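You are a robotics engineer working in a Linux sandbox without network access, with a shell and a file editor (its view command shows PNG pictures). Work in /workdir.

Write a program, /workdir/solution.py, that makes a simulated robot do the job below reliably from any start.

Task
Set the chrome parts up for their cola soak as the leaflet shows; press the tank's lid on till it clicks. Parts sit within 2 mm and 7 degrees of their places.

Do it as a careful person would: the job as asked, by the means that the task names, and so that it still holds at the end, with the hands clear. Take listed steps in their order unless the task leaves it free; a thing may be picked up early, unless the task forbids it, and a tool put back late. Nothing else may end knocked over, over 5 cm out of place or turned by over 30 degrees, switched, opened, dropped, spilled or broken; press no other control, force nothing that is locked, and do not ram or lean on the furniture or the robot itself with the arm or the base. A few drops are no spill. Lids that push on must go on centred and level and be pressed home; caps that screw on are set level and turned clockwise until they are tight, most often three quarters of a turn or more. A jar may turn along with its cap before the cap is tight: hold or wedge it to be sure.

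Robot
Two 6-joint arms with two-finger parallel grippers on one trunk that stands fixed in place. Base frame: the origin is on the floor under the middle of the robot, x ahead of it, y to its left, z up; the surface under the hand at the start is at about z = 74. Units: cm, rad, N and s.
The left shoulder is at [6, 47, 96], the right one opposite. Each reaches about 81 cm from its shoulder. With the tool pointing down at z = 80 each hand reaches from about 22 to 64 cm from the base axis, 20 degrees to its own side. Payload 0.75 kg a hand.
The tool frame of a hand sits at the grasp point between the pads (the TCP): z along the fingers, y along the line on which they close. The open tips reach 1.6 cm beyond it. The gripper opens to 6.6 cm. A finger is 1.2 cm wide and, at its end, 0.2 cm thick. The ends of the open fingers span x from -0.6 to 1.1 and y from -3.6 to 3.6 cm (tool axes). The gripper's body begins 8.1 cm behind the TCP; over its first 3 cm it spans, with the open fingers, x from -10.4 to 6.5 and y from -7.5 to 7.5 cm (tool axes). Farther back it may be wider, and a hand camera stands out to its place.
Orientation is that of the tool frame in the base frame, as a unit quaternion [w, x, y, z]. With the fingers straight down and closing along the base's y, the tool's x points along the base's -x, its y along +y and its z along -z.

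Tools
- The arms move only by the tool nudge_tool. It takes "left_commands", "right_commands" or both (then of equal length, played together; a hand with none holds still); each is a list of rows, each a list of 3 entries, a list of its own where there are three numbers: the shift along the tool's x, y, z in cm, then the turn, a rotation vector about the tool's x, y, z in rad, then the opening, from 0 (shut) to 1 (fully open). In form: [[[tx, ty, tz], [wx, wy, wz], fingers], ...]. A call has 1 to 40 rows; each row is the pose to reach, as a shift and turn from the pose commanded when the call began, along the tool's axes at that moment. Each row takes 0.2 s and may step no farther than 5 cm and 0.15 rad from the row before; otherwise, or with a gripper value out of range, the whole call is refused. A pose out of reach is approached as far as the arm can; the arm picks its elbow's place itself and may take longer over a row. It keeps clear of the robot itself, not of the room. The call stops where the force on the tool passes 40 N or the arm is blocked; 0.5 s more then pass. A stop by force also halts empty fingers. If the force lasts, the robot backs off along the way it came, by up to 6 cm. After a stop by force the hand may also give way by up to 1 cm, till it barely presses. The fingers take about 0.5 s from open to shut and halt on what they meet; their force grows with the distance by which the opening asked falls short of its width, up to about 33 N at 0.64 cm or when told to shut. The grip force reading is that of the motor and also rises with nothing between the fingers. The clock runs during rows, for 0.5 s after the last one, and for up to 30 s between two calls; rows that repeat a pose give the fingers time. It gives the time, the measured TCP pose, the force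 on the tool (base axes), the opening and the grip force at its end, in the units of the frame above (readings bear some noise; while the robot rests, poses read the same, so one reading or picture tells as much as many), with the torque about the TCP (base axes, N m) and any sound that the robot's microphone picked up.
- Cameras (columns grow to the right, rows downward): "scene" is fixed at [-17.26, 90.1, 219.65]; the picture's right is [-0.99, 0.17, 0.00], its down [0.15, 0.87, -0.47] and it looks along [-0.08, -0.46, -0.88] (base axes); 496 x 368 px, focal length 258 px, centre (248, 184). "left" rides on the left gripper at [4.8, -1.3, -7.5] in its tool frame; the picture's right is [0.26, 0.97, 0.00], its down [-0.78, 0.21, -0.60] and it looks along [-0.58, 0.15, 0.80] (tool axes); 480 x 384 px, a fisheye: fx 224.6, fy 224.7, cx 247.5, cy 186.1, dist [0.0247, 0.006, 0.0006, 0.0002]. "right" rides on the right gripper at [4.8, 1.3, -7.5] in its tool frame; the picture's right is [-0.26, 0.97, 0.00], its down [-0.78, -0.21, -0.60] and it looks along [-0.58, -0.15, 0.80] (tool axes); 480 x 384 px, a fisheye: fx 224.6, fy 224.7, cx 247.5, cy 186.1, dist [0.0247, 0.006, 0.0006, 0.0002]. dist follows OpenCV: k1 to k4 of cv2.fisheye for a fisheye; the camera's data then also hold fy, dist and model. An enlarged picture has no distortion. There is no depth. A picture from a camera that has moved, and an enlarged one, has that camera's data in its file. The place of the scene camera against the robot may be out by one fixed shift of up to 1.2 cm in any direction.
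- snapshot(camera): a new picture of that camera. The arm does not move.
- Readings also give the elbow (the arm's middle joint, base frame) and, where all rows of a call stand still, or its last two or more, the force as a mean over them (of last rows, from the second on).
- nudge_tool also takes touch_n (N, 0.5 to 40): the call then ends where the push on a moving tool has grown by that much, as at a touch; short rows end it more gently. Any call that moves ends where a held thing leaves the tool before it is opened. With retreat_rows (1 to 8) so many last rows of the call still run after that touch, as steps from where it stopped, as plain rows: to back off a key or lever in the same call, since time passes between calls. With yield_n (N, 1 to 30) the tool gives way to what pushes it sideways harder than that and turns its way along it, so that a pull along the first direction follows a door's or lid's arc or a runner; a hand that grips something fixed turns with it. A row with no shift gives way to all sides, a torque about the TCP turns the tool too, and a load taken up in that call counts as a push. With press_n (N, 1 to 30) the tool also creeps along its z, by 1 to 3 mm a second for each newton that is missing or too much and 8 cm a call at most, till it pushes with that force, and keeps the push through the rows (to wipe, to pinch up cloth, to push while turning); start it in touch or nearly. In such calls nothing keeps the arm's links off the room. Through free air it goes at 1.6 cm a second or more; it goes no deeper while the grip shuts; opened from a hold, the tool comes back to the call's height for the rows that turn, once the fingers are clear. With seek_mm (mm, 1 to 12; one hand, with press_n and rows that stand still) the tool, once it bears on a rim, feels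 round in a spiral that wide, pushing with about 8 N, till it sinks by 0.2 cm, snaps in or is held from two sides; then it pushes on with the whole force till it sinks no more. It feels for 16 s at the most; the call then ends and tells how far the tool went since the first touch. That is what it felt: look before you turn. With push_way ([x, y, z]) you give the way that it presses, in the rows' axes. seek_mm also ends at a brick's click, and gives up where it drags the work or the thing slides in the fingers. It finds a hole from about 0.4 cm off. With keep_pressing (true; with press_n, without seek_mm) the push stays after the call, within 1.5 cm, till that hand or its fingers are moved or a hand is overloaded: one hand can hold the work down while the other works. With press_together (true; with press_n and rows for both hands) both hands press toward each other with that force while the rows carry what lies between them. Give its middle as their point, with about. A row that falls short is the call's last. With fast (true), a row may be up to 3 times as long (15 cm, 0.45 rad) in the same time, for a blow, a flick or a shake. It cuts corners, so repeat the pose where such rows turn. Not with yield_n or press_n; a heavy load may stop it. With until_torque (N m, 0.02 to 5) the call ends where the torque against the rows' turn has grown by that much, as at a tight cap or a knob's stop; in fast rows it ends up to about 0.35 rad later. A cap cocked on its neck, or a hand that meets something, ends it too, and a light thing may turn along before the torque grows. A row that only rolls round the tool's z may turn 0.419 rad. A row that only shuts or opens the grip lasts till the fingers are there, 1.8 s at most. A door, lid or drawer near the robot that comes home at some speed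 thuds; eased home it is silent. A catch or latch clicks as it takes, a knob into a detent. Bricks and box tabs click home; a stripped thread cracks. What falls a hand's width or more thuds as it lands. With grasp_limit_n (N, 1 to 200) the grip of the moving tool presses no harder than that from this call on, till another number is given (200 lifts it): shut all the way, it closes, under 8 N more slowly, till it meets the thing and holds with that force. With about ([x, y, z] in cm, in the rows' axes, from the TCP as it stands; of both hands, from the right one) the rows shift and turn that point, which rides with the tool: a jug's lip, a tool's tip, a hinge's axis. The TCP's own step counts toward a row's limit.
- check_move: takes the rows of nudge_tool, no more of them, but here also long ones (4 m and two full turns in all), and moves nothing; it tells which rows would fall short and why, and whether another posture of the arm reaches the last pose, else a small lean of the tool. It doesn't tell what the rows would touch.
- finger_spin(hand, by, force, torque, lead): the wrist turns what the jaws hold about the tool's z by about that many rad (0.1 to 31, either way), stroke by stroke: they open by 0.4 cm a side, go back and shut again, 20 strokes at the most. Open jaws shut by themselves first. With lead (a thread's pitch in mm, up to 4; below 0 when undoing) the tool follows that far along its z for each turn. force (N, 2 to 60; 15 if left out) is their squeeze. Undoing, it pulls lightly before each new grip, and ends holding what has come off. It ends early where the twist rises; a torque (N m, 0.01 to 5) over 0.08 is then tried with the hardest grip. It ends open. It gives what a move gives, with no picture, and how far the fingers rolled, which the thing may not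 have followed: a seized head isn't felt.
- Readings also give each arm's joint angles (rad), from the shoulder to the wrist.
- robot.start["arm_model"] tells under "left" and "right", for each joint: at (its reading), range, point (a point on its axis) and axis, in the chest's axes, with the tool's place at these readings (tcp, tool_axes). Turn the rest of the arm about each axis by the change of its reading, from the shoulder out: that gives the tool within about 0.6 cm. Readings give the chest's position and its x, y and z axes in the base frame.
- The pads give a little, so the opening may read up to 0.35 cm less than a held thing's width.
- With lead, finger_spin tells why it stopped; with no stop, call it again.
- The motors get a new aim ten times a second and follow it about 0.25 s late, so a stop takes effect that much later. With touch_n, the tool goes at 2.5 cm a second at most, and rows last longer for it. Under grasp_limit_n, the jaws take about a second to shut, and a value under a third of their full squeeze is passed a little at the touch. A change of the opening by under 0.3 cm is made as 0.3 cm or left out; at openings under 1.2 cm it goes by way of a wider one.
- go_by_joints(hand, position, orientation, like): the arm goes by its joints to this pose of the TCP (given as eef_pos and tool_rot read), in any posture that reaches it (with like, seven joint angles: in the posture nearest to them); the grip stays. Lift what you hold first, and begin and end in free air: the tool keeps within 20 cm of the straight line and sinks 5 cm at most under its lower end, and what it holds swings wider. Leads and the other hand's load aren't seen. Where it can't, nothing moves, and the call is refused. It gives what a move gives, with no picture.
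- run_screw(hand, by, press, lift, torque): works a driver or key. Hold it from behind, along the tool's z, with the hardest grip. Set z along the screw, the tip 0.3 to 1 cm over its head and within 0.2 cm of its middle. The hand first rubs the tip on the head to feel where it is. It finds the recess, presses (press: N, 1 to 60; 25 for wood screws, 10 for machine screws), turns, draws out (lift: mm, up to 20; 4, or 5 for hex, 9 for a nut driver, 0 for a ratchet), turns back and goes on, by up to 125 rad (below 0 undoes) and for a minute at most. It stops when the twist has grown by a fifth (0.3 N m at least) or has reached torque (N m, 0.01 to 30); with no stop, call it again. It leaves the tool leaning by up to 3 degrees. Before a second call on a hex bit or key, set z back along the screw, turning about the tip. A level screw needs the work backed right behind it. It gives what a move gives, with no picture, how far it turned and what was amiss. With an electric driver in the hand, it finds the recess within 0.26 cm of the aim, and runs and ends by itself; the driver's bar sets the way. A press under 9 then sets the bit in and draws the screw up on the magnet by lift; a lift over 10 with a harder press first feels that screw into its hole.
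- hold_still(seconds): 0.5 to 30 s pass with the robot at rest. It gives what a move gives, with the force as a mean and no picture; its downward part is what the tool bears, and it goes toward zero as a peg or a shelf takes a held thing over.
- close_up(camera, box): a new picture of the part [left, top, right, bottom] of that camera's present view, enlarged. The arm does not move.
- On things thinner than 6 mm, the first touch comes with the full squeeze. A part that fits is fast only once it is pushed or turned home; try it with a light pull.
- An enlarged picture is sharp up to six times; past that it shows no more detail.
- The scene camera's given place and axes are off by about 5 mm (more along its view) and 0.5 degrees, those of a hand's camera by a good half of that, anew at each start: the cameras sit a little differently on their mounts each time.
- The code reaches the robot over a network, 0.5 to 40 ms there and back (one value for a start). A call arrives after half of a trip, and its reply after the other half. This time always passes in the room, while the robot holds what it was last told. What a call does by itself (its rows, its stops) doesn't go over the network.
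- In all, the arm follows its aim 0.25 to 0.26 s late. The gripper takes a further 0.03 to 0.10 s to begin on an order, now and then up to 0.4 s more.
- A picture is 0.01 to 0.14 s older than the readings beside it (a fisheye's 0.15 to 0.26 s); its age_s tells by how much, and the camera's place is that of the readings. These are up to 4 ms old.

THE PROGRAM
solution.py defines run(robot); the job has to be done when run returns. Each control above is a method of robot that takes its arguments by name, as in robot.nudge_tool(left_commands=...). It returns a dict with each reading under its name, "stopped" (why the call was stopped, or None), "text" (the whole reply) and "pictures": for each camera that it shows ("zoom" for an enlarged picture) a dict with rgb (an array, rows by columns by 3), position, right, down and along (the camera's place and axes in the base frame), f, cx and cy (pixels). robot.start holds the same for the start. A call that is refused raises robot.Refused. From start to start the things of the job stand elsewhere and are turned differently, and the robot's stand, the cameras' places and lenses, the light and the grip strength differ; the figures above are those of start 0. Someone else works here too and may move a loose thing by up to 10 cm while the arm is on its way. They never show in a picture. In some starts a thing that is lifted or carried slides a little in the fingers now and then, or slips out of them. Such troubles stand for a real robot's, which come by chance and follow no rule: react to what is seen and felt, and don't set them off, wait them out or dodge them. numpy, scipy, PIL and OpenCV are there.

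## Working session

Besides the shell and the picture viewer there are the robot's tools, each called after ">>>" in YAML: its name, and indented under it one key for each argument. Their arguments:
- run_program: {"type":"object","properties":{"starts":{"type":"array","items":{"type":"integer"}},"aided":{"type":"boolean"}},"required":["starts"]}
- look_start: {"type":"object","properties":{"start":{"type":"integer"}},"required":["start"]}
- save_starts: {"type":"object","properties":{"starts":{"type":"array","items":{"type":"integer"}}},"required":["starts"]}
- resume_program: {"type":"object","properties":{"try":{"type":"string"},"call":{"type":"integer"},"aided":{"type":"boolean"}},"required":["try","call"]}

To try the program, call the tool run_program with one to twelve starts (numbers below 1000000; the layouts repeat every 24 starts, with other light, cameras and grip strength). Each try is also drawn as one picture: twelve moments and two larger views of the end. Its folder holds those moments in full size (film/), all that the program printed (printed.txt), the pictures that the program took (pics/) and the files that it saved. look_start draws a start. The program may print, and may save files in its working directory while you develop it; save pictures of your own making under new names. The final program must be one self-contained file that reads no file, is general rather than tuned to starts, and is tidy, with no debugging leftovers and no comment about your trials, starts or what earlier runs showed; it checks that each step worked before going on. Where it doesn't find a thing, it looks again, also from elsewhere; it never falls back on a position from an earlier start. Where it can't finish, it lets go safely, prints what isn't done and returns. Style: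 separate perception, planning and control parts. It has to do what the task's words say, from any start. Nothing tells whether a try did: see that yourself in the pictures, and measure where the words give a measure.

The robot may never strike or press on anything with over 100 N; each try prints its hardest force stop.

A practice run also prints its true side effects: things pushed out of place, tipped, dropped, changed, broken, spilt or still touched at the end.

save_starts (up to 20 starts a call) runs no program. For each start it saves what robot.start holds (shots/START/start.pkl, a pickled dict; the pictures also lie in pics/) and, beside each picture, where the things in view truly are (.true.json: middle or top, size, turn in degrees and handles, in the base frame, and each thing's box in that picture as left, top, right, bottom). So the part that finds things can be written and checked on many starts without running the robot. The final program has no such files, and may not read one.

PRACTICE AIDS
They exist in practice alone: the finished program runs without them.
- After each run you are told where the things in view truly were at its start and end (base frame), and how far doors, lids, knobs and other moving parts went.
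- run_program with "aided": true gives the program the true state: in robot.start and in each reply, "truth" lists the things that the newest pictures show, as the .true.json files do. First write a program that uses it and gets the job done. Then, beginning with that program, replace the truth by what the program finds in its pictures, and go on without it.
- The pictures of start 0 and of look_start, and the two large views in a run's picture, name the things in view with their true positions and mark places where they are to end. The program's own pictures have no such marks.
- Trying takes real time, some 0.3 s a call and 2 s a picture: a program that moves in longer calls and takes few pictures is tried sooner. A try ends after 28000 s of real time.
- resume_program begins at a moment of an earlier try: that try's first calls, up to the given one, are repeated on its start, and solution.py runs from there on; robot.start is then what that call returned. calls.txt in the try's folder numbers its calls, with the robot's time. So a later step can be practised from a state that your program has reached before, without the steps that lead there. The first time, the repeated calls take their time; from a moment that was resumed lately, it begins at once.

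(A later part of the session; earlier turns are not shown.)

```bash
cd /workdir && cat src/50_kin.py src/55_calibrate.py src/60_room.py src/65_plan.py
```

```text
# ======================================================================================
# Planning: the arm's kinematics and calibration
# ======================================================================================

JOINTS = [0, 1, 3, 4, 5, 6]  # the model's third joint is fixed


class Kinematics:
    """Forward and inverse kinematics of one arm in the base frame."""

    def __init__(self, model, chest):
        points = np.array(model['point'], float)
        upper = points[3] - points[1]
        self.shoulder = points[1] + chest
        self.upper = np.linalg.norm(upper)
        self.fore = np.linalg.norm(points[5] - points[3])
        self.hand = np.linalg.norm(model['tcp'] - points[5])
        self.bend = np.arccos(upper[2] / self.upper) - model['at'][1]
        self.sign = np.sign(model['axis'][0][2])

    def chain(self, q):
        """The tool's pose, and each joint's axis and a point on it."""
        turn = rot_z(self.sign * q[0])
        elbow = self.shoulder + turn @ rot_y(q[1] + self.bend)[:, 2] * self.upper
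        fore = turn @ rot_y(q[1] + q[2])
        wrist = elbow + fore[:, 2] * self.fore
        rolled = fore @ rot_z(self.sign * q[3])
        R = rolled @ rot_y(q[4]) @ rot_z(self.sign * q[5])
        axes = np.array([self.sign * UP, turn[:, 1], turn[:, 1], self.sign * fore[:, 2], rolled[:, 1],
                         self.sign * R[:, 2]])
        return (pose(wrist + R[:, 2] * self.hand, R), axes,
                np.array([self.shoulder, self.shoulder, elbow, wrist, wrist, wrist]))

    def forward(self, q):
        return self.chain(q)[0]

    def jacobian(self, q, point=None):
        T, axes, points = self.chain(q)
        return np.hstack([np.cross(axes, (T[:3, 3] if point is None else point) - points), axes]).T

    def inverse(self, T):
        """Joint angles (elbow up, wrist bent down) for one pose or many; out of reach, the stretched arm."""
        d = T[..., :3, 3] - self.hand * T[..., :3, 2] - self.shoulder
        span, azimuth = np.linalg.norm(d, axis=-1), np.arctan2(d[..., 1], d[..., 0])
        elbow = np.arccos(np.clip((span ** 2 - self.upper ** 2 - self.fore ** 2) / (2 * self.upper * self.fore), -1, 1))
        lean = (np.arccos(d[..., 2] / span)
                - np.arctan2(self.fore * np.sin(elbow), self.upper + self.fore * np.cos(elbow)))
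        ca, sa, cp, sp = np.cos(azimuth), np.sin(azimuth), np.cos(lean + elbow), np.sin(lean + elbow)
        fore = np.stack([ca * cp, sa * cp, -sp, -sa, ca, 0 * ca, ca * sp, sa * sp, cp], -1)
        M = fore.reshape(span.shape + (3, 3)) @ T[..., :3, :3]
        return np.stack([self.sign * azimuth, lean - self.bend, elbow + self.bend,
                         self.sign * np.arctan2(M[..., 1, 2], M[..., 0, 2]), np.arccos(np.clip(M[..., 2, 2], -1, 1)),
                         self.sign * np.arctan2(M[..., 2, 1], -M[..., 2, 0])], -1)


def strain(q):
    """How near postures are to the ends of the arm's reach and to its singular poses; inf beyond them."""
    _, lift, elbow, twist, bend, roll = np.moveaxis(q, -1, 0)
    allowed = (lift < 1.15) & (abs(elbow - 1.7) < 1.15) & (abs(twist) < 2.2) & (abs(bend - 1.2) < 0.9) & (abs(roll) < 2.9)
    excess = [(0.95 - elbow) / 0.35, abs(twist) / 1.5, (0.8 - bend) / 0.5, (bend - 1.85) / 0.25, (abs(roll) - 2.6) / 0.3]
    return np.where(allowed, (np.maximum(excess, 0) ** 2).sum(0), np.inf)


def camera_mount(side):
    """The hand camera's nominal pose in the tool frame."""
    s = 1 if side == 'left' else -1
    axes = np.array([[0.26 * s, 0.97, 0], [-0.78, 0.21 * s, -0.60], [-0.58, 0.15 * s, 0.80]]).T
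    return pose((4.8, -1.3 * s, -7.5), Rotation.from_matrix(axes).as_matrix())


class Calibration:
    """Kalman filter that turns an arm's joint readings into true poses in the world frame.

    State: lasting joint offsets, passing joint offsets, the shoulder's shift, the camera mount's error."""

    PASSING = np.array([0.4, 0.3, 0.4, 0.6, 0.5, 0.7]) * DEG

    def __init__(self, kinematics, side):
        self.kin = kinematics
        self.nominal_mount = camera_mount(side)
        self.x = np.zeros(21)
        self.P = np.diag(np.r_[np.array([1.5, 1.5, 2, 3, 3, 3.5]) * DEG, self.PASSING, 5.0, 5.0, 0.3,
                               [0.25] * 3, [0.3 * DEG] * 3] ** 2)
        self.last_q = None

    @property
    def offsets(self):
        return self.x[:6] + self.x[6:12]

    @property
    def mount(self):
        return moved(self.nominal_mount, self.x[15:])

    def tool(self, q):
        return shifted(self.kin.forward(q + self.offsets), self.x[12:15])

    def camera(self, q):
        return self.tool(q) @ self.mount

    def joints(self, T):
        """The readings at which the tool truly stands at T."""
        return self.kin.inverse(shifted(T, -self.x[12:15])) - self.offsets

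    def advance(self, q):
        """Lets the passing offsets fade with the way that the joints have gone."""
        if self.last_q is not None:
            keep = np.exp(-np.linalg.norm((q - self.last_q) * [2, 1, 1, 1, 1, 0.5]) / 1.5)
            fade = np.ones(21)
            fade[6:12] = keep
            self.x *= fade
            self.P *= np.outer(fade, fade)
            self.P[6:12, 6:12] += np.diag(self.PASSING ** 2) * (1 - keep ** 2 + 0.002)
        self.last_q = q

    def _sensitivity(self, q):
        J = self.kin.jacobian(q + self.offsets, self.camera(q)[:3, 3] - self.x[12:15])
        return np.hstack([J, J, np.eye(6)[:, :3], np.kron(np.eye(2), self.tool(q)[:3, :3])])

    def camera_spread(self, q):
        """Covariance of camera(q)."""
        H = self._sensitivity(q)
        return H @ self.P @ H.T

    def _correct(self, H, error, noise):
        gain = self.P @ H.T @ np.linalg.inv(H @ self.P @ H.T + noise)
        self.x = self.x + gain @ error
        self.P = self.P - gain @ H @ self.P
        self.P = (self.P + self.P.T) / 2

    def see_camera(self, q, T, noise):
        """Takes in a measured pose of the camera."""
        x0, P0 = self.x, self.P
        for _ in range(3):
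            H = self._sensitivity(q)
            error = difference(T, self.camera(q)) + H @ (self.x - x0)
            self.x, self.P = x0, P0
            self._correct(H, error, noise)

    def see_mount(self, mount, noise):
        """Takes in a measured pose of the camera in the tool frame."""
        self._correct(np.eye(21)[15:], difference(mount, self.mount), noise)


GRID_NOISE = np.diag([0.02] * 3 + [0.0005] * 3) ** 2


class Shot:
    """A hand camera's picture with the joint readings and the opening at which it was taken."""

    def __init__(self, picture, q, gap):
        self.picture, self.q, self.gap = picture, q, gap

    def view(self, cal, camera=None):
        view = View(self.picture, cal.camera(self.q) if camera is None else camera)
        view.blockers = [(shape, T, 0.08) for shape, T in hand_parts(view.T @ inv(cal.mount), self.gap)[:2]]
        return view


def anchor(cal, shot, origin):
    """Corrects the calibration by the grid in a picture; tells whether the grid was found."""
    cal.advance(shot.q)
    spread = cal.camera_spread(shot.q)
    view = shot.view(cal)
    for rough in (False, True)[int(np.trace(spread[:3, :3]) > 0.5 ** 2):]:
        found = fit_grid(view, origin, rough)
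        if found:
            noise = np.linalg.inv(4 * found[1]) + GRID_NOISE
            miss = difference(found[0], view.T)
            if miss @ np.linalg.solve(spread + noise + 16 * GRID_NOISE, miss) < 60:
                cal.see_camera(shot.q, found[0], noise)
                return True
    return False


def calibrate_arm(kinematics, side, shots):
    """An arm's calibration against the grid, up to a shift by whole heavy lines, and each shot's camera pose."""
    nominal = inv(camera_mount(side))
    tips = fit_shape(OPEN_TIPS, nominal, [View(shot.picture, np.eye(4)) for shot in shots[:6]],
                     spread_of(np.eye(3), 0.25, 0.3, -nominal[:3, 3]))
    for first in range(len(shots)):
        cal = Calibration(kinematics, side)
        cal.see_mount(inv(tips.T), np.diag([0.05] * 3 + [0.3 * DEG] * 3) ** 2)
        cameras = {}
        for shot in (shots[first:] + shots[:first]) * 2:
            if shot not in cameras and anchor(cal, shot, (0, 0)):
                cameras[shot] = cal.camera(shot.q)
        if len(cameras) >= 0.6 * len(shots):
            return cal, cameras
    raise Trouble(f'the {side} camera does not make out the grid on the board')


def calibrate(arms, shots):
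    """Calibrates both arms in one world frame; returns a crossing of heavy grid lines and the views."""
    results = [calibrate_arm(arm.kin, arm.side, shots[arm]) for arm in arms]
    period = 5 * GRID_PITCH
    phase = np.mean([np.exp(-2j * np.pi * cal.x[12:14] / period) for cal, _ in results], 0)
    origin = np.angle(phase) * period / (2 * np.pi)
    views = []
    for arm, (cal, cameras) in zip(arms, results):
        shift = np.r_[wrap(cal.x[12:14] + origin, period) - cal.x[12:14], 0]
        cal.x[12:15] += shift
        arm.cal = cal
        views += [shot.view(cal, shifted(camera, shift)) for shot, camera in cameras.items()]
    return origin, views


# ======================================================================================
# Planning: room to move
# ======================================================================================

CLUTTER_TOP = 83.0  # nothing on or beside the board is higher, save for the leaflet and the can behind it


class Room:
    """The board and the things on and about it."""

    def __init__(self, board):
        self.board = board
        self.things = []

    def one(self, kind):
        return next((thing for thing in self.things if thing.kind is kind), None)

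    def outside(self, points):
        """How far points keep from the leaflet, the robot's stand and what stands beside the board."""
        x, y, z = points.T
        beside = np.minimum(x - 20, np.minimum(self.board.left + 9 - y, y - self.board.right + 1))
        return np.minimum(self.board.near + 32.5 - x, np.maximum(beside, z - CLUTTER_TOP)).min()

    def above_ground(self, points):
        return (points[:, 2] - self.board.ground(points[:, 0], points[:, 1])).min()

    def gaps(self, parts, ignore=()):
        """The gap between some shapes and each of the things."""
        return np.array([min(gap_between(shape, T, thing.kind.body, thing.T) for shape, T in parts)
                         for thing in self.things if thing not in ignore] + [9.0])

    def crowding(self, tool, gap, ignore=(), least=0.03):
        """What it costs to have a hand at a pose: 0 with room to spare, inf where it touches something."""
        parts = hand_parts(tool, gap)
        fingers, wrist = (np.vstack([apply(T, shape.corners) for shape, T in some]) for some in (parts[:2], parts[2:]))
        if self.above_ground(fingers) < 0.08 or self.above_ground(wrist) < 0.8 or self.outside(np.r_[fingers, wrist]) < 0:
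            return np.inf
        gaps = np.minimum(self.gaps(parts[:2], ignore), self.gaps(parts[2:], ignore) - 0.4)
        return np.inf if gaps.min() < least else 3 * (np.maximum(0.5 - gaps, 0) ** 2 / 0.25).sum()

    def route(self, arm, goal):
        """Tool poses from over the arm's present pose to over the goal, only as high as the way calls for."""
        start, end = arm.q, arm.cal.joints(goal)
        count = int(max(np.linalg.norm(goal[:3, 3] - arm.T[:3, 3]), 20 * abs(end - start).max()) / 2.2) + 2
        load = [thing for thing in self.things if thing.rides(arm)]
        vias, heights = [], []
        for s in (1 - np.cos(np.linspace(0, np.pi, count + 1))) / 2:
            via = arm.cal.tool(start + (end - start) * s)
            via[2, 3] = arm.T[2, 3] + (goal[2, 3] - arm.T[2, 3]) * s
            for _ in range(40):
                parts = hand_parts(via, arm.gap) + [(thing.kind.body, via @ inv(arm.T) @ thing.T) for thing in load]
                points = np.vstack([apply(T, shape.corners) for shape, T in parts])
                lack = 1.5 - min(self.above_ground(points), self.gaps(parts, load).min())
                lack = lack if load else max(lack, CLUTTER_TOP - points[:, 2].min())
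                if lack < 0.01:
                    break
                via = raised(via, max(lack, 0.4))
            vias.append(via)
            heights.append(via[2, 3])
        heights = ndimage.maximum_filter1d(heights, 5)
        heights = np.minimum(np.maximum.accumulate(heights), np.maximum.accumulate(heights[::-1])[::-1])
        return [raised(via, height - via[2, 3]) for via, height in zip(vias, heights)]


# ======================================================================================
# Planning: grips and moves
# ======================================================================================

HOVER = 5.0
RELEASE = 0.45  # how much wider than a thing the fingers open to let it go


def approach_gap(grip):
    return min(FULL_OPENING, grip.width + 1.6)


class Access:
    """What it costs one arm to hold a thing at any of some poses, grip by grip. Room is checked on demand."""

    def __init__(self, room, arm, thing, poses, picking, grips=None, extra=0.0):
        self.room, self.arm, self.thing, self.picking = room, arm, thing, picking
        self.grips = grips or thing.kind.grips
        self.poses = np.array(poses)
        self.tools = self.poses @ np.array([grip.T for grip in self.grips])[:, None]
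        sight = unit(PINCH - arm.cal.mount[:3, 3])
        self.costs = (np.maximum(*(strain(arm.cal.joints(raised(self.tools, height))) for height in (0, HOVER + 2)))
                      + 2 * (1 + self.tools[..., 2, 2]) + 1 + self.tools[..., 2, :3] @ sight + extra)
        self.checked = np.zeros(self.costs.shape, bool)

    def refine(self, g):
        """Adds the crowding to a grip's cheapest pose; tells whether that was still to be done."""
        p = self.costs[g].argmin()
        if self.checked[g, p]:
            return False
        self.checked[g, p] = True
        grip, tool = self.grips[g], self.tools[g, p]
        gap = approach_gap(grip) if self.picking else min(FULL_OPENING, grip.width + RELEASE)
        ignore = [] if self.picking else [self.thing]
        crowding = self.room.crowding(tool, gap, ignore)
        if np.isfinite(crowding):
            crowding = max(crowding, self.room.crowding(raised(tool, 2.0), gap, [self.thing]))
        self.costs[g, p] += crowding
        return True


class Plan:
    """One arm's grip on a thing, with the thing's pose at each end of the move."""

    def __init__(self, cost, arm, grip, poses):
        self.cost, self.arm, self.grip, self.poses = cost, arm, grip, poses


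def cheapest(*accesses, limit=np.inf):
    """The plan with the one grip that suits all these accesses of an arm best, or None."""
    first = accesses[0]
    while True:
        totals = sum(access.costs.min(1) for access in accesses) + [grip.cost for grip in first.grips]
        g = totals.argmin()
        if totals[g] >= limit:
            return None
        if not any(access.refine(g) for access in accesses):
            return Plan(totals[g], first.arm, first.grips[g], [a.poses[a.costs[g].argmin()] for a in accesses])


def best_of(plans):
    return min((plan for plan in plans if plan), key=lambda plan: plan.cost, default=None)


class Seat:
    """A part's place on its host, the depth to which it sinks there, and the leans with which it may go in."""

    def __init__(self, host, position, depth, leans=(0,), half_width=0.0):
        self.host, self.local, self.depth = host, pose(position), depth
        edge = pose((0, -np.sign(position[1]) * half_width, 0))
        self.leans = [edge @ pose(rotation=rot_x(np.sign(position[1]) * lean * DEG)) @ inv(edge) for lean in leans]

    @property
    def T(self):
        return self.host.T @ self.local

    def poses(self, kind):
        return [self.T @ lean @ turn for lean in self.leans for turn in kind.turns]


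def seat_for(room, kind, index=0):
    """Where the leaflet has each kind of part. Slotted parts lean away from the tank's wall as they go in."""
    tank, rack, lid = map(room.one, (tank_kind, rack_kind, lid_kind))
    if kind is rack_kind:
        return Seat(tank, (0, 0, TANK_FLOOR), 0.1)
    if kind is rim_kind:
        return Seat(rack, (*PEGS[index], PLATE_TOP), PEG_TOP - PLATE_TOP)
    if kind is grille_kind:
        return Seat(rack, (*GRILLE_SLOT, PLATE_TOP), SLOT_TOP - PLATE_TOP, (7,), 0.6)
    if kind is bumper_kind:
        return Seat(rack, (*BUMPER_SLOT, PLATE_TOP), SLOT_TOP - PLATE_TOP, (9,), 0.7)
    if kind is lid_kind:
        return Seat(tank, (0, 0, LID_SEAT), TANK_TOP - LID_SEAT)
    return Seat(lid, (0, 0, NECK_TOP - 1.7), 1.7)


def direct_plan(room, arms, thing, goals):
    """One arm picks the thing up and sets it down at one of the goals."""
    return best_of(cheapest(Access(room, arm, thing, thing.T @ thing.kind.turns, True),
                            Access(room, arm, thing, goals, False)) for arm in arms)


def plan_station(room, arms):
    """A place for the tank that both arms reach from above, and the things that are in its way there."""
    tank, footprint = room.one(tank_kind), Shape([block(8.2, 6.2, 0.8, -0.6, TANK_TOP)], spacing=1)
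    stations = np.array([pose((room.board.near + x, y, BOARD_Z), rot_z((yaw - 90) * DEG))
                         for x in np.arange(6.8, 14, 1.4) for y in range(-10, 11, 2) for yaw in (-12, 0, 12)])
    hands = np.array([[pose((*spot, 2), rot_y(tilt * DEG) @ UPSIDE_DOWN @ rot_z(roll))
                       for tilt in (-15, 15) for roll in (0, np.pi)] for spot in PEGS + [GRILLE_SLOT]])
    reach = sum(strain(arm.cal.joints(stations[:, None, None] @ hands)).clip(0, 8).min(2).mean(1) for arm in arms)
    best = (np.inf, None, [])
    for cost, station in sorted(zip(reach, stations), key=lambda option: option[0]):
        if cost > best[0]:
            break
        way = [moved(tank.T, difference(station, tank.T) * s) for s in (0.25, 0.5, 0.75)]
        blocking = [thing for thing in room.things if thing is not tank
                    and any(gap_between(footprint, T, thing.kind.body, thing.T) < margin
                            for T, margin in zip([station] + way, (2.2, 0.8, 0.8, 0.8)))]
        cost += sum(0.7 if thing.kind.colour == 'grey' else 1.5 if thing.kind.grips else np.inf for thing in blocking)
        best = min(best, (cost, station, blocking), key=lambda option: option[0])
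    if best[1] is None:
        raise Trouble('there is no room for the tank within reach')
    return best[1:]


def free_places(room, arm, thing, rest, reserved=(), count=4):
    """Poses at which an arm may set a thing down with room all round, well within its reach."""
    board, body = room.board, thing.kind.body
    spots = np.array(list(itertools.product(np.arange(28, 63, 2.0), np.arange(board.right, board.left, 2.0))))
    beyond = board.beyond(*spots.T)
    spots = np.c_[spots, board.ground(*spots.T)]
    others = [(other.kind.body, other.T) for other in room.things if other is not thing] + list(reserved)
    points = np.vstack([apply(T, shape.points[::3]) for shape, T in others])[:, :2]
    space = np.linalg.norm(spots[:, None, :2] - points, axis=2).min(1) - body.radius
    for shape, T in others:
        space[(abs(apply(inv(T), spots)[:, :2]) < shape.corners.max(0)[:2]).all(1)] = -1
    span = np.linalg.norm((spots - arm.kin.shoulder)[:, :2], axis=1)
    costs = (np.linalg.norm(spots - thing.middle, axis=1) / 15 + np.maximum(4 - space, 0) / 2 + 0.8 * (beyond > 0)
             + np.maximum(abs(span - 44) - 8, 0) / 3)
    costs[(space < 1.2) | (abs(beyond) < body.radius + 0.6) | (spots[:, 0] + body.radius > board.near + 31)] = np.inf
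    return [pose(spots[k], rot_z(yaw)) @ resting(body, rest) for k in np.argsort(costs)[:count] if costs[k] < np.inf
            for yaw in np.arange(0, 6.28, 30 * DEG)]


def parking_plan(room, arms, thing, rest, reserved=()):
    """One arm picks the thing up and sets it down on a free spot."""
    places = [(arm, free_places(room, arm, thing, rest, reserved)) for arm in arms]
    return best_of(direct_plan(room, [arm], thing, goals) for arm, goals in places if goals)


def lookouts(arm, eye):
    """Tool poses that put the camera at the eye, looking about straight down, with their costs; the best first."""
    tools = np.array([pose(eye, UPSIDE_DOWN @ rot_z(roll) @ rot_x(-pitch)) @ inv(arm.cal.mount)
                      for roll in np.arange(0, 360, 15) * DEG for pitch in np.array([10, 20, 30]) * DEG])
    corners = np.vstack([apply(T, shape.corners) for shape, T in hand_parts(np.eye(4), FULL_OPENING)])
    points = corners @ tools[:, :3, :3].transpose(0, 2, 1) + tools[:, None, :3, 3]
    joints = arm.cal.joints(tools)
    costs = strain(joints) + 0.15 * abs(joints - arm.q).sum(1) + 0.8 * np.arccos(-(tools @ arm.cal.mount)[:, 2, 2])
    costs[(points[..., 2].min(1) < CLUTTER_TOP + 1) | (points[..., 0].max(1) > 69)] = np.inf
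    return [(costs[k], tools[k]) for k in np.argsort(costs) if costs[k] < np.inf]


def viewpoint(arm, picture, thing):
    """A tool pose above a thing from which the hand's camera, with its picture's lens, sees most of it."""
    points, toward = apply(thing.T, thing.kind.shape.points[::3]), unit((arm.kin.shoulder - thing.middle) * [1, 1, 0])
    view, options = View(picture, None), []
    for back, height in itertools.product((0, 4, 8, 12), (20, 23)):
        for cost, tool in lookouts(arm, np.r_[thing.middle[:2], BOARD_Z + height] + back * toward)[:12]:
            view.T = tool @ arm.cal.mount
            view.blockers = [(shape, T, 0.3) for shape, T in hand_parts(tool, FULL_OPENING)[:2]]
            options.append((cost + back / 12 + height / 20 - 8 * in_sight(view, points).mean(), tool))
    if not options:
        raise Trouble(f'the {arm.side} camera cannot get over the {thing.kind.name}')
    return min(options, key=lambda option: option[0])[1]
```

```bash
cd /workdir && cat src/30_view.py src/35_fit.py src/40_find.py src/45_detect.py
```

```text
# ======================================================================================
# Perception: pictures and the board's grid
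# ======================================================================================

class View:
    """One picture with its camera model. T is the camera's pose (x right, y down, z ahead)."""

    def __init__(self, picture, T):
        self.rgb = picture['rgb']
        self.T = T
        self.f = np.array([picture['f'], picture.get('fy', picture['f'])], float)
        self.centre = np.array([picture['cx'], picture['cy']], float) - 0.5
        self.dist = np.array(picture['dist']) if picture.get('model') == 'fisheye' else None
        self.blockers = []
        self.heed = np.ones(self.rgb.shape[:2], np.float32)
        self.features = None

    def _stretch(self, angle):
        k, a = self.dist, angle * angle
        return 1 + a * (k[0] + a * (k[1] + a * (k[2] + a * k[3])))

    def pixels(self, d):
        """Pixels of points given in the camera's frame."""
        if self.dist is None:
            return self.centre + self.f * d[..., :2] / np.maximum(d[..., 2:], 1e-3)
        radius = np.hypot(d[..., 0], d[..., 1]) + 1e-12
        angle = np.arctan2(radius, d[..., 2])
        return self.centre + self.f * d[..., :2] * (angle * self._stretch(angle) / radius)[..., None]

    def project(self, points):
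        return self.pixels(apply(inv(self.T), points))

    def rays(self, uv):
        """Unit rays through pixels, in the camera's frame."""
        m = (np.asarray(uv, float) - self.centre) / self.f
        if self.dist is None:
            return unit(np.concatenate([m, np.ones_like(m[..., :1])], -1))
        radius = np.linalg.norm(m, axis=-1) + 1e-12
        angle = radius
        for _ in range(6):
            angle = radius / self._stretch(angle)
        return np.concatenate([m * (np.sin(angle) / radius)[..., None], np.cos(angle)[..., None]], -1)

    def on_plane(self, uv, z):
        d = self.rays(uv) @ self.T[:3, :3].T
        return self.T[:3, 3] + d * ((z - self.T[2, 3]) / np.minimum(d[..., 2], -1e-3))[..., None]


def grid_strokes(view):
    """Points on thin bright lines over green: their rays, the planes through the lines, their strength."""
    image = view.rgb.astype(np.float32)
    soft = cv2.GaussianBlur(image, (0, 0), 2)
    green = (soft[..., 1] > 1.25 * soft[..., 0] + 3) & (soft[..., 1] > 1.05 * soft[..., 2]) & (soft[..., 1] > 18)
    green = cv2.erode(green.astype(np.uint8), np.ones((7, 7), np.uint8)) > 0
    light = cv2.GaussianBlur(np.log(image.sum(2) + 20), (0, 0), 1)
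    green &= light - cv2.erode(light, np.ones((11, 11), np.uint8)) < 0.5  # sharp edges have a halo like a line
    gy, gx = np.gradient(light)
    (gxy, gxx), gyy = np.gradient(gx), np.gradient(gy, axis=0)
    a, b = (cv2.GaussianBlur(g, (0, 0), 1.3) for g in ((gxx - gyy) / 2, gxy))
    angle = 0.5 * np.arctan2(-b, -a)
    nx, ny = np.cos(angle), np.sin(angle)
    bend = gxx * nx * nx + 2 * gxy * nx * ny + gyy * ny * ny
    t = -(gx * nx + gy * ny) / np.minimum(bend, -1e-6)
    keep = green & (bend < -0.006) & (np.hypot(a, b) > 0.0025) & (abs(t * nx) < 0.55) & (abs(t * ny) < 0.55)
    row, col = np.nonzero(keep)
    uv = np.stack([col + (t * nx)[keep], row + (t * ny)[keep]], 1)
    rays = view.rays(uv)
    planes = unit(np.cross(rays, view.rays(uv + np.stack([-ny[keep], nx[keep]], 1))))
    steep = rays @ view.T[2, :3] < -0.4
    return rays[steep], planes[steep], -bend[keep][steep]


def fit_grid(view, origin, rough):
    """The camera's pose as the board's grid shows it, with its information matrix, or None.

    origin is a crossing of two heavy lines. With rough, view.T may be several degrees and cm out."""
    rays, planes, strength = grid_strokes(view)
    if len(rays) < 150:
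        return None
    R, p = view.T[:3, :3], view.T[:3, 3] - [origin[0], origin[1], BOARD_Z]
    for scale in (0.15, 0.1, 0.08, 0.06, 0.05, 0.05) if rough else (0.05,):
        normals = planes @ R.T
        along = (abs(normals[:, 1]) < abs(normals[:, 0])).astype(int)
        error = normals[np.arange(len(along)), along]
        if rough:
            J, w = np.cross(normals, np.eye(3)[along]), 1 / (1 + (error / scale) ** 2) ** 2
            R = rot_exp(-np.linalg.solve(J.T @ (J * w[:, None]) + 0.5 * np.eye(3), J.T @ (w * error))) @ R
    keep = abs(error) < 0.15
    if keep.sum() < 100:
        return None
    rays, axis, strength = rays[keep], 1 - along[keep], strength[keep]
    index = np.arange(len(rays))

    d = rays @ R.T
    slope, w = -d[index, axis] / d[:, 2], d[:, 2] ** 4
    heights = p[2] + np.arange(-1, 1.01, 0.025) * (2.5 if rough else 0.7)
    waves = np.stack([np.exp(2j * np.pi * (np.outer(heights, slope[axis == k]) + p[k]) / GRID_PITCH) @ w[axis == k]
                      for k in (0, 1)], 1)
    best = abs(waves).sum(1).argmax()
    p = np.r_[p[:2] - np.angle(waves[best]) * GRID_PITCH / (2 * np.pi), heights[best]]

    for scale in (4, 3, 2, 1.5, 1, 0.7, 0.5, 0.5):
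        d = rays @ R.T
        reach = -p[2] / np.minimum(d[:, 2], -0.1)
        spot = (p + d * reach[:, None])[index, axis]
        G = np.eye(3)[axis]
        G[:, 2] = d[index, axis] * reach / p[2]
        per_cm = view.f[0] / reach / np.linalg.norm(G, axis=1)
        J = np.hstack([G, np.cross(d * reach[:, None], G)]) * per_cm[:, None]
        error = wrap(spot, GRID_PITCH) * per_cm
        w = np.minimum(1, per_cm / 8) ** 2 / (1 + (error / scale) ** 2) ** 2
        info = J.T @ (J * w[:, None])
        step = -np.linalg.solve(info + np.diag([10, 10, 10, 2e4, 2e4, 2e4]), J.T @ (w * error))
        p, R = p + step[:3], rot_exp(step[3:]) @ R
    good = abs(error) < 1
    if good.mean() < 0.62 or min((good & (axis == k)).sum() for k in (0, 1)) < 50:
        return None

    for k in (0, 1) if rough else ():
        clear = good & (axis == k) & (per_cm > 5)
        line = np.round(spot[clear] / GRID_PITCH).astype(int) % 5
        weight = (strength / np.minimum(per_cm, 12))[clear]
        heavy = np.array([np.median(weight[line == n]) if (line == n).sum() > 10 else 0 for n in range(5)])
        if heavy.min() == 0 or heavy.max() < 1.2 * np.sort(heavy)[-2]:
            return None
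        p[k] -= GRID_PITCH * ((heavy.argmax() + 2) % 5 - 2)
    return pose(p + [origin[0], origin[1], BOARD_Z], R), info


# ======================================================================================
# Perception: fitting a shape to the edges in pictures
# ======================================================================================

def edge_features(view):
    """Brightness and two colour differences on a log scale, slightly blurred."""
    if view.features is None:
        r, g, b = np.moveaxis(np.log(view.rgb.astype(np.float32) + 14), 2, 0)
        view.features = cv2.GaussianBlur(np.dstack([(r + g + b) * 0.3, r - g, (b - g) * 0.7]), (0, 0), 0.8)
    return view.features


def sample(image, uv):
    uv = uv.astype(np.float32)
    flat = uv.reshape(len(uv), -1, 2)
    values = cv2.remap(image, flat[..., 0], flat[..., 1], cv2.INTER_LINEAR, borderMode=cv2.BORDER_REPLICATE)
    return values.reshape(uv.shape[:-1] + image.shape[2:])


def in_sight(view, points, blockers=()):
    """Which world points are in the picture and behind neither the fingers nor the blockers."""
    local = apply(inv(view.T), points)
    uv = view.pixels(local)
    seen = ((uv > 3) & (uv < np.array(view.rgb.shape[1::-1]) - 4)).all(1) & (unit(local)[:, 2] > 0.5)
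    for shape, T, margin in view.blockers + list(blockers):
        back = inv(T)
        seen[seen] = ~shape.hides(apply(back, points[seen]), apply(back, view.T[:3, 3]), margin)
    return seen


class Edges:
    """The picture edges that lie near a shape's visible edge points, as distances in cm across them."""

    PEAKS = 5

    def __init__(self, shape, T, views, spread, blockers):
        parts = [self._gather(shape, T, view, spread, blockers) for view in views]
        parts = [part for part in parts if part is not None]
        if not parts:
            raise Trouble('out of sight')
        self.J, self.offsets, self.strengths, self.lengths, self.grain, self.index = map(np.concatenate, zip(*parts))
        self.weights = self.lengths / 1.5

    def _gather(self, shape, T, view, spread, blockers):
        index = shape.visible(apply(inv(T), view.T[:3, 3]))
        index = index[in_sight(view, apply(T, shape.points[index]), blockers)]
        if len(index) < 5:
            return None
        points, tangents = apply(T, shape.points[index]), shape.tangents[index] @ T[:3, :3].T
        across = np.cross(tangents, unit(points - view.T[:3, 3]))
        shortening = np.linalg.norm(across, axis=1)
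        across = unit(across)
        J = np.hstack([across, np.cross(points - T[:3, 3], across)])
        uv = view.project(points)
        along = unit(view.project(points + 0.01 * tangents) - uv)
        normal = along[:, ::-1] * [1, -1]
        scale = ((view.project(points + 0.01 * across) - uv) * normal).sum(1) / 0.01
        normal, scale = normal * np.sign(scale)[:, None], abs(scale) + 1e-3
        reach = 2.8 * np.sqrt(((J @ spread) ** 2).sum(1)) * scale + 0.1 * scale + 2.5
        steps = np.arange(-np.ceil(min(reach.max(), 70)) - 2, np.ceil(min(reach.max(), 70)) + 2.1, 0.5)
        sideways = np.array([-1, 0, 1])[:, None] * np.clip(0.1 * scale, 1.2, 4)[:, None, None]
        spots = uv[:, None, None] + steps[:, None, None] * normal[:, None, None] + (sideways * along[:, None])[:, None]
        strips = sample(edge_features(view), spots)
        profile = strips.mean(2)
        rise = np.linalg.norm(profile[:, 4:] - profile[:, :-4], axis=2)
        slant = np.linalg.norm(strips[:, 2:-2, 2] - strips[:, 2:-2, 0], axis=2)
        before, here, after = rise[:, :-2], rise[:, 1:-1], rise[:, 2:]
        where = steps[3:-3] + 0.25 * (before - after) / np.minimum(before - 2 * here + after, -1e-6)
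        clean = np.maximum(here - 0.4 * slant[:, 1:-1], 0) * sample(view.heed, spots[:, 3:-3, 1])
        peak = (here > before) & (here >= after) & (abs(steps[3:-3]) < reach[:, None])
        strength = peak * clean ** 2 / (clean ** 2 + shape.contrast ** 2)
        best = np.argsort(-strength * np.exp(-(steps[3:-3] / reach[:, None]) ** 2), 1)[:, :self.PEAKS]
        return (J, np.take_along_axis(where, best, 1) / scale[:, None], np.take_along_axis(strength, best, 1),
                shape.lengths[index] * shortening, np.hypot(0.025, 0.45 / scale), index)

    def support(self, steps, blur):
        """For each step of the pose: how well each picture edge lies on its edge point."""
        miss = self.offsets - (steps @ self.J.T)[..., None]
        return self.strengths * np.exp(-0.5 * miss ** 2 / (self.grain ** 2 + blur ** 2)[:, None])

    def score(self, steps, blur):
        return self.support(steps, blur).max(-1) @ self.weights

    def climb(self, z, spread, pull, blurs):
        """Improves a step, spread @ z, against a unit normal prior on z about pull."""
        A = self.J @ spread
        for blur in blurs:
            share = self.support(spread @ z, blur)
            share /= share.sum(1, keepdims=True) + 0.25
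            weight = self.weights / (self.grain ** 2 + blur ** 2)
            info = A.T @ (A * (weight * share.sum(1))[:, None]) + np.eye(len(z))
            z = np.linalg.solve(info, A.T @ (weight * (share * self.offsets).sum(1)) + pull)
        return z, info


def spread_of(R, shifts, turns, about=(0, 0, 0)):
    """A pose's uncertainty as columns of steps: along and about the axes R, turning about an offset point."""
    S = np.kron(np.eye(2), R) * np.r_[np.broadcast_to(shifts, 3), np.broadcast_to(turns, 3) * DEG]
    S[:3] -= np.cross(S[3:].T, about).T
    return S


class Fit:
    """A fitted pose, the share of its visible edges that the pictures confirm, and its uncertainty."""

    def __init__(self, T, quality, seen, spread):
        self.T, self.quality, self.seen, self.spread = T, quality, seen, spread


def fit_shape(shape, guess, views, spread, blockers=(), starts=4):
    """The pose near the guess at which the shape's edges lie best on those of the pictures."""
    rng = np.random.default_rng(0)
    edges = Edges(shape, guess, views, spread, blockers)
    size = np.sqrt(((edges.J @ spread) ** 2).sum(1).mean())
    tries = np.vstack([np.zeros(6), rng.normal(size=(400, 6)) * rng.uniform(0.5, 1.4, (400, 1))])
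    scores = np.concatenate([edges.score(part @ spread.T, 0.25 * size) for part in np.array_split(tries, 8)])
    blurs = size * np.array([0.3, 0.25, 0.2, 0.15, 0.12, 0.09, 0.06, 0.04])
    climbed = [edges.climb(z, spread, np.zeros(6), blurs)[0] for z in tries[np.r_[0, np.argsort(-scores)[:4 * starts]]]]
    climbed.sort(key=lambda z: 0.25 * z @ z - edges.score(spread @ z, 0.02))
    distinct = []
    for z in climbed:
        if len(distinct) < starts and all(abs(edges.J @ spread @ (z - other)).max() > 0.08 for other in distinct):
            distinct.append(z)
    results = []
    for z in distinct:
        for blurs in ((0.08, 0.06, 0.05, 0.04, 0.03), (0.03, 0.02, 0.01, 0, 0)):
            edges = Edges(shape, moved(guess, spread @ z), views, spread * 0.02 / size, blockers)
            change, info = edges.climb(np.zeros(6), spread, -z, blurs)
            z = z + change
        quality = edges.score(spread @ change, 0.02) / edges.weights.sum()
        fit = Fit(moved(guess, spread @ z), quality, edges.lengths.sum(), spread @ np.linalg.cholesky(np.linalg.inv(info)))
        results.append((quality - 0.25 * z @ z / max(edges.weights.sum(), 8), fit))
    return max(results, key=lambda result: result[0])[1]


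# ======================================================================================
# Perception: finding things
# ======================================================================================

def colour_masks(rgb):
    """For each colour of the job, which pixels have it."""
    r, g, b = np.moveaxis(np.asarray(rgb, np.float32) + 4, -1, 0)
    green = (g > 1.22 * r) & (g > 1.03 * b)
    return dict(green=green, yellow=(r > 1.9 * b) & (g > 1.5 * b) & (r > 0.9 * g), red=(r > 1.7 * g) & (r > 1.7 * b),
                blue=(b > 1.15 * r) & (b > 1.1 * g), wood=(r > 1.05 * b) & (r > 0.97 * g) & (r < 1.7 * g),
                grey=~green & (np.maximum(r, g) < 1.45 * b) & (b < 1.45 * r), glass=g > 0.97 * r)


def sight_mask(view):
    """1 where a picture shows the room, 0 where it shows the hand or lies outside the lens's circle."""
    height, width = view.rgb.shape[:2]
    uv = np.dstack(np.meshgrid(np.arange(1.5, width, 4), np.arange(1.5, height, 4)))
    seen = in_sight(view, apply(view.T, 30 * view.rays(uv.reshape(-1, 2)))).reshape(uv.shape[:2])
    return cv2.resize(cv2.erode(seen.astype(np.float32), np.ones((3, 3))), (width, height))


def edge_directions(view, mask, faint):
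    """A picture's edges as the cosine and sine of twice their bearing in the world.

    Edges within the board's green count for little, unless faint edges are looked for."""
    features = edge_features(view)
    gx, gy = (cv2.Sobel(features, cv2.CV_32F, *order, scale=0.25) for order in ((1, 0), (0, 1)))
    a, b = (gx * gx - gy * gy).sum(2), 2 * (gx * gy).sum(2)
    rise = np.sqrt(np.hypot(a, b))
    row, col = np.nonzero(rise > 0.03)
    uv, angle = np.stack([col, row], 1), 0.5 * np.arctan2(b, a)[row, col]
    normal = np.stack([np.cos(angle), np.sin(angle)], 1)
    around = [ndimage.map_coordinates(rise, (uv + side * normal).T[::-1], order=1) for side in (1, -1)]
    peak = rise[row, col] >= np.maximum(*around)
    uv, normal, row, col = uv[peak], normal[peak], row[peak], col[peak]
    strength = view.heed[row, col] / (1 + ((0.07 if faint else 0.16) / rise[row, col]) ** 2)
    if not faint:
        green = colour_masks(cv2.blur(view.rgb, (2, 2)))['green'].astype(np.uint8)
        strength *= 1 - 0.75 * cv2.erode(green, np.ones((5, 5), np.uint8))[row, col]
    plane = np.cross(view.rays(uv), view.rays(uv + normal[:, ::-1] * [1, -1])) @ view.T[:3, :3].T
    bearing = 2 * np.arctan2(plane[:, 0], -plane[:, 1])
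    field = np.zeros(rise.shape + (2,), np.float32)
    field[row, col] = np.stack([np.cos(bearing), np.sin(bearing)], 1) * (strength * (mask[row, col] > 0.9))[:, None]
    blur = np.clip(0.17 * view.f[0] / (view.T[2, 3] - BOARD_Z), 1.5, 6)
    field = (cv2.GaussianBlur(field, (0, 0), blur) - cv2.GaussianBlur(field, (0, 0), 3.5 * blur)) * 3.2 * blur
    return field / np.maximum(1, np.linalg.norm(field, axis=2, keepdims=True))


class Overhead:
    """Several views merged as seen from above, at any height over the ground."""

    CELL = 0.25

    def __init__(self, views, board):
        self.views, self.masks = views, [sight_mask(view) for view in views]
        x, y = np.meshgrid(np.arange(20, board.near + 34, self.CELL),
                           np.arange(board.right - 3, board.left + 10, self.CELL), indexing='ij')
        self.spots = np.dstack([x, y, board.ground(x, y, 3)])
        self.edges = {faint: [edge_directions(view, mask, faint) for view, mask in zip(views, self.masks)]
                      for faint in (False, True)}
        self.colours = [colour_masks(cv2.blur(view.rgb, (2, 2))) for view in views]
        self.layers = {}

    def merge(self, images, height):
        points = (self.spots + height * UP).astype(np.float32)
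        total = 0
        for view, mask, image in zip(self.views, self.masks, images):
            rays = points - view.T[:3, 3].astype(np.float32)
            uv = view.pixels(rays @ view.T[:3, :3].astype(np.float32)).astype(np.float32)
            values = cv2.remap(np.dstack([np.atleast_3d(image) * mask[..., None], mask]), uv, None, cv2.INTER_LINEAR)
            total += values * np.clip(-unit(rays)[..., 2:] * 2.5 - 1.3, 0, 1)
        return total[..., :-1] / (total[..., -1:] + 0.25)

    def layer(self, level, faint):
        if (level, faint) not in self.layers:
            self.layers[level, faint] = self.merge(self.edges[faint], level * 0.5)
        return self.layers[level, faint]

    def coloured(self, colour, height):
        """The spots near which the colour shows at that height."""
        share = self.merge([masks[colour] for masks in self.colours], height)[..., 0]
        return ndimage.maximum_filter(ndimage.uniform_filter(share, 3), 11) > 0.3

    def matches(self, kind, rest, free, count):
        """The best poses of a thing that rests in a given way, among the spots that are free."""
        shape, rest = kind.shape, resting(kind.body, rest)
        index = shape.visible(apply(inv(rest), [0.01, 0.02, 40]))
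        points, tangents = apply(rest, shape.points[index]), shape.tangents[index] @ rest[:3, :3].T
        allowed = free & self.coloured(kind.colour, 0.8 * points[:, 2].max())
        if not allowed.any():
            return []
        weights = shape.lengths[index] * np.hypot(tangents[:, 0], tangents[:, 1])
        levels = np.round(points[:, 2] / 0.5).astype(int)
        radius = np.hypot(points[:, 0], points[:, 1]).max()
        half = int(radius / self.CELL) + 2
        window = tuple(slice(max(0, cells.min() - half), cells.max() + half) for cells in np.nonzero(allowed))
        period = kind.period if abs(rest[2, 2]) > 0.99 else 2 * np.pi
        yaws = np.linspace(0, period, int(period * radius / 0.4) + 1, endpoint=False)
        scores = np.zeros((len(yaws),) + allowed[window].shape, np.float32)
        for score, yaw in zip(scores, yaws):
            cells = np.round(points @ rot_z(yaw).T / self.CELL).astype(int) + half
            bearing = 2 * (np.arctan2(tangents[:, 1], tangents[:, 0]) + yaw)
            for level in set(levels):
                layer = self.layer(level, kind.colour == 'glass')[window]
                for channel, part in enumerate((np.cos(bearing), np.sin(bearing))):
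                    kernel = np.zeros((2 * half + 1,) * 2, np.float32)
                    np.add.at(kernel, (cells[:, 0], cells[:, 1]), part * weights * (levels == level) / weights.sum())
                    score += cv2.filter2D(layer[..., channel], -1, kernel, borderType=cv2.BORDER_CONSTANT)
        best = scores.max(0) * allowed[window]
        peaks = np.argwhere((best == ndimage.maximum_filter(best, 9)) & (best > 0.08))
        peaks = sorted(map(tuple, peaks), key=lambda cell: -best[cell])[:count]
        return [pose(self.spots[window][i, j], rot_z(yaws[scores[:, i, j].argmax()])) @ rest for i, j in peaks]


class Board:
    """The green board's near and side edges, found in the views, and the height of the ground."""

    def __init__(self, views, origin):
        self.origin = origin
        x, y = np.meshgrid(origin[0] + np.arange(21, 69, GRID_PITCH), origin[1] + np.arange(-59, 60, GRID_PITCH),
                           indexing='ij')
        points = np.dstack([x, y, np.full(x.shape, BOARD_Z)]).reshape(-1, 3)
        votes = np.zeros(len(points))
        for view in views:
            seen = in_sight(view, points) & (unit(view.T[:3, 3] - points)[:, 2] > 0.5)
            green = colour_masks(sample(cv2.blur(view.rgb, (5, 5)), view.project(points[seen])[:, None])[:, 0])['green']
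            votes[seen] += np.where(green, 1, -0.6)
        votes = np.sign(votes).reshape(x.shape)
        near = np.cumsum(votes[::-1, abs(y[0]) < 25].sum(1))[::-1].argmax()
        run = np.r_[0, np.cumsum(votes[near:].sum(0))]
        right, left = np.unravel_index(np.triu(run - run[:, None]).argmax(), (len(run),) * 2)
        self.near, self.right, self.left = x[near, 0] - 1, y[0, right] - 1, y[0, left - 1] + 1

    def mute(self, view):
        """Keeps the board's own edges in a picture from being taken for those of a thing."""
        corners = np.array([(70, self.left), (self.near, self.left), (self.near, self.right), (70, self.right)])
        border = np.vstack([np.linspace(a, b, 80) for a, b in zip(corners, corners[1:])])
        for z in (BOARD_Z, TABLE_Z):
            points = np.c_[border, np.full(len(border), z)]
            shown = apply(inv(view.T), points)[:, 2] > 2
            widths = 2 + 0.08 * view.f[0] / np.linalg.norm(points - view.T[:3, 3], axis=1)
            uv = np.round(view.project(points)).astype(int).tolist()
            for k in np.nonzero(shown[1:] & shown[:-1])[0]:
                cv2.line(view.heed, uv[k], uv[k + 1], 0, int(widths[k]))

    def beyond(self, x, y):
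        """How far a spot lies outside the board; below zero on it."""
        return np.maximum(self.near - x, np.maximum(y - self.left, self.right - y))

    def ground(self, x, y, ramp=1e-3):
        return BOARD_Z + (TABLE_Z - BOARD_Z) * np.clip(self.beyond(x, y) / ramp, 0, 1)

    def rested(self, shape, T):
        """T lowered and tilted till the shape rests on the ground, over the board's edge as the case may be."""
        points = apply(T, np.vstack([shape.corners, shape.points]))
        arms = points[:, :2] - apply(T, shape.middle)[:2]
        lifts = self.ground(points[:, 0], points[:, 1]) - points[:, 2]
        low = points[:, 2] < points[:, 2].min() + 0.7
        arms, lifts = arms[low], lifts[low]
        if np.ptp(self.ground(points[low, 0], points[low, 1])) > 0.3:
            plane = linprog([1, 0, 0], -np.c_[np.ones(len(arms)), arms], -lifts,
                            bounds=[(None, None), (-0.35, 0.35), (-0.35, 0.35)]).x
            foot = np.r_[apply(T, shape.middle)[:2], points[:, 2].min()]
            return pose(foot + [0, 0, plane[0]], rot_exp([plane[2], -plane[1], 0])) @ shifted(T, -foot)
        return shifted(T, [0, 0, lifts.max()])


def ground_spread(board, kind, T, shift, turn):
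    """How far a thing on the ground may be from T; across the board's edge its tilt is unsure as well."""
    foot = apply(T, kind.body.corners)
    astride = np.ptp(np.sign(board.beyond(foot[:, 0], foot[:, 1]) + [[-0.8], [0.8]])) > 0
    rise, tilt = (0.15, min(6, 15 / kind.body.radius)) if astride else (0.03, 0.4)
    tilt = tilt if T[2, 2] > 0.9 else max(tilt, 4)
    return spread_of(np.eye(3), (shift, shift, rise), (tilt, tilt, turn), T[:3, :3] @ kind.body.middle)


def clearest_views(views, shape, T, count):
    """The views that show most of a shape at a pose."""
    points = apply(T, shape.points[::4])
    return sorted(views, key=lambda view: -in_sight(view, points).mean()
                  / np.linalg.norm(view.T[:3, 3] - points.mean(0)))[:count]


def chrome_share(views, shape, T):
    """How much of a shape's top is without colour in the views, as chrome is that mirrors the ceiling."""
    points = apply(T, shape.face_points[shape.face_normals @ T[2, :3] > 0.85])
    colours = np.vstack([sample(view.rgb, view.project(points)[:, None])[in_sight(view, points), 0] for view in views])
    return colour_masks(colours)['grey'].sum() / max(len(colours), 1)


def free_spots(overhead, board, things):
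    """Which spots of the work area are not covered by the things."""
    free = (overhead.spots[..., 0] < board.near + 30).astype(np.uint8)
    for thing in things:
        cells = (apply(thing.T, thing.kind.body.corners)[:, 1::-1] - overhead.spots[0, 0, 1::-1]) / Overhead.CELL
        cv2.fillConvexPoly(free, cv2.convexHull(np.round(cells).astype(np.int32)), 0)
    return free > 0


def candidates(overhead, board, kind, known):
    """Fitted poses at which a thing of a kind may lie clear of the known things, the best first."""
    free, fits = free_spots(overhead, board, known), []
    for rest in kind.rests:
        for T in overhead.matches(kind, rest, free, 5 if kind.colour == 'grey' else 2):
            T = board.rested(kind.body, T)
            views = clearest_views(overhead.views, kind.shape, T, 4)
            fit = fit_shape(kind.shape, T, views, ground_spread(board, kind, T, 0.2, 15 / kind.body.radius), starts=2)
            fit.quality *= 1 if rest[2, 2] > 0 else 0.75
            if kind.colour == 'grey':
                fit.quality *= min(1, chrome_share(views, kind.shape, fit.T) / 0.7)
            if fit.quality > 0.15 and all(gap_between(kind.body, fit.T, t.kind.body, t.T) > -0.2 for t in known):
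                fits.append(fit)
    return sorted(fits, key=lambda fit: -fit.quality)[:6]


def detect(views, board, kinds, known):
    """A pose for each of the kinds, or None. Chrome parts look alike, so they are shared out together."""
    overhead, known, poses = Overhead(views, board), list(known), {}
    for index, kind in enumerate(kinds):
        for fit in candidates(overhead, board, kind, known)[:1] if kind.colour != 'grey' else ():
            poses[index] = fit.T
            known.append(Thing(kind, fit.T))
    chrome = {index: kind for index, kind in enumerate(kinds) if kind.colour == 'grey'}
    found = {kind: [(kind, fit) for fit in candidates(overhead, board, kind, known)] for kind in set(chrome.values())}
    clash = {(a, b) for (first, a), (second, b) in itertools.product(sum(found.values(), []), repeat=2)
             if a is b or gap_between(first.body, a.T, second.body, b.T) < -0.2}
    choices = itertools.product(*([fit for _, fit in found[kind]] + [None] for kind in chrome.values()))
    best = max((fits for fits in choices if clash.isdisjoint(itertools.combinations(fits, 2))),
               key=lambda fits: sum(fit.quality for fit in fits if fit))
    poses.update({index: fit.T for index, fit in zip(chrome, best) if fit})
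    return [poses.get(index) for index in range(len(kinds))]
```

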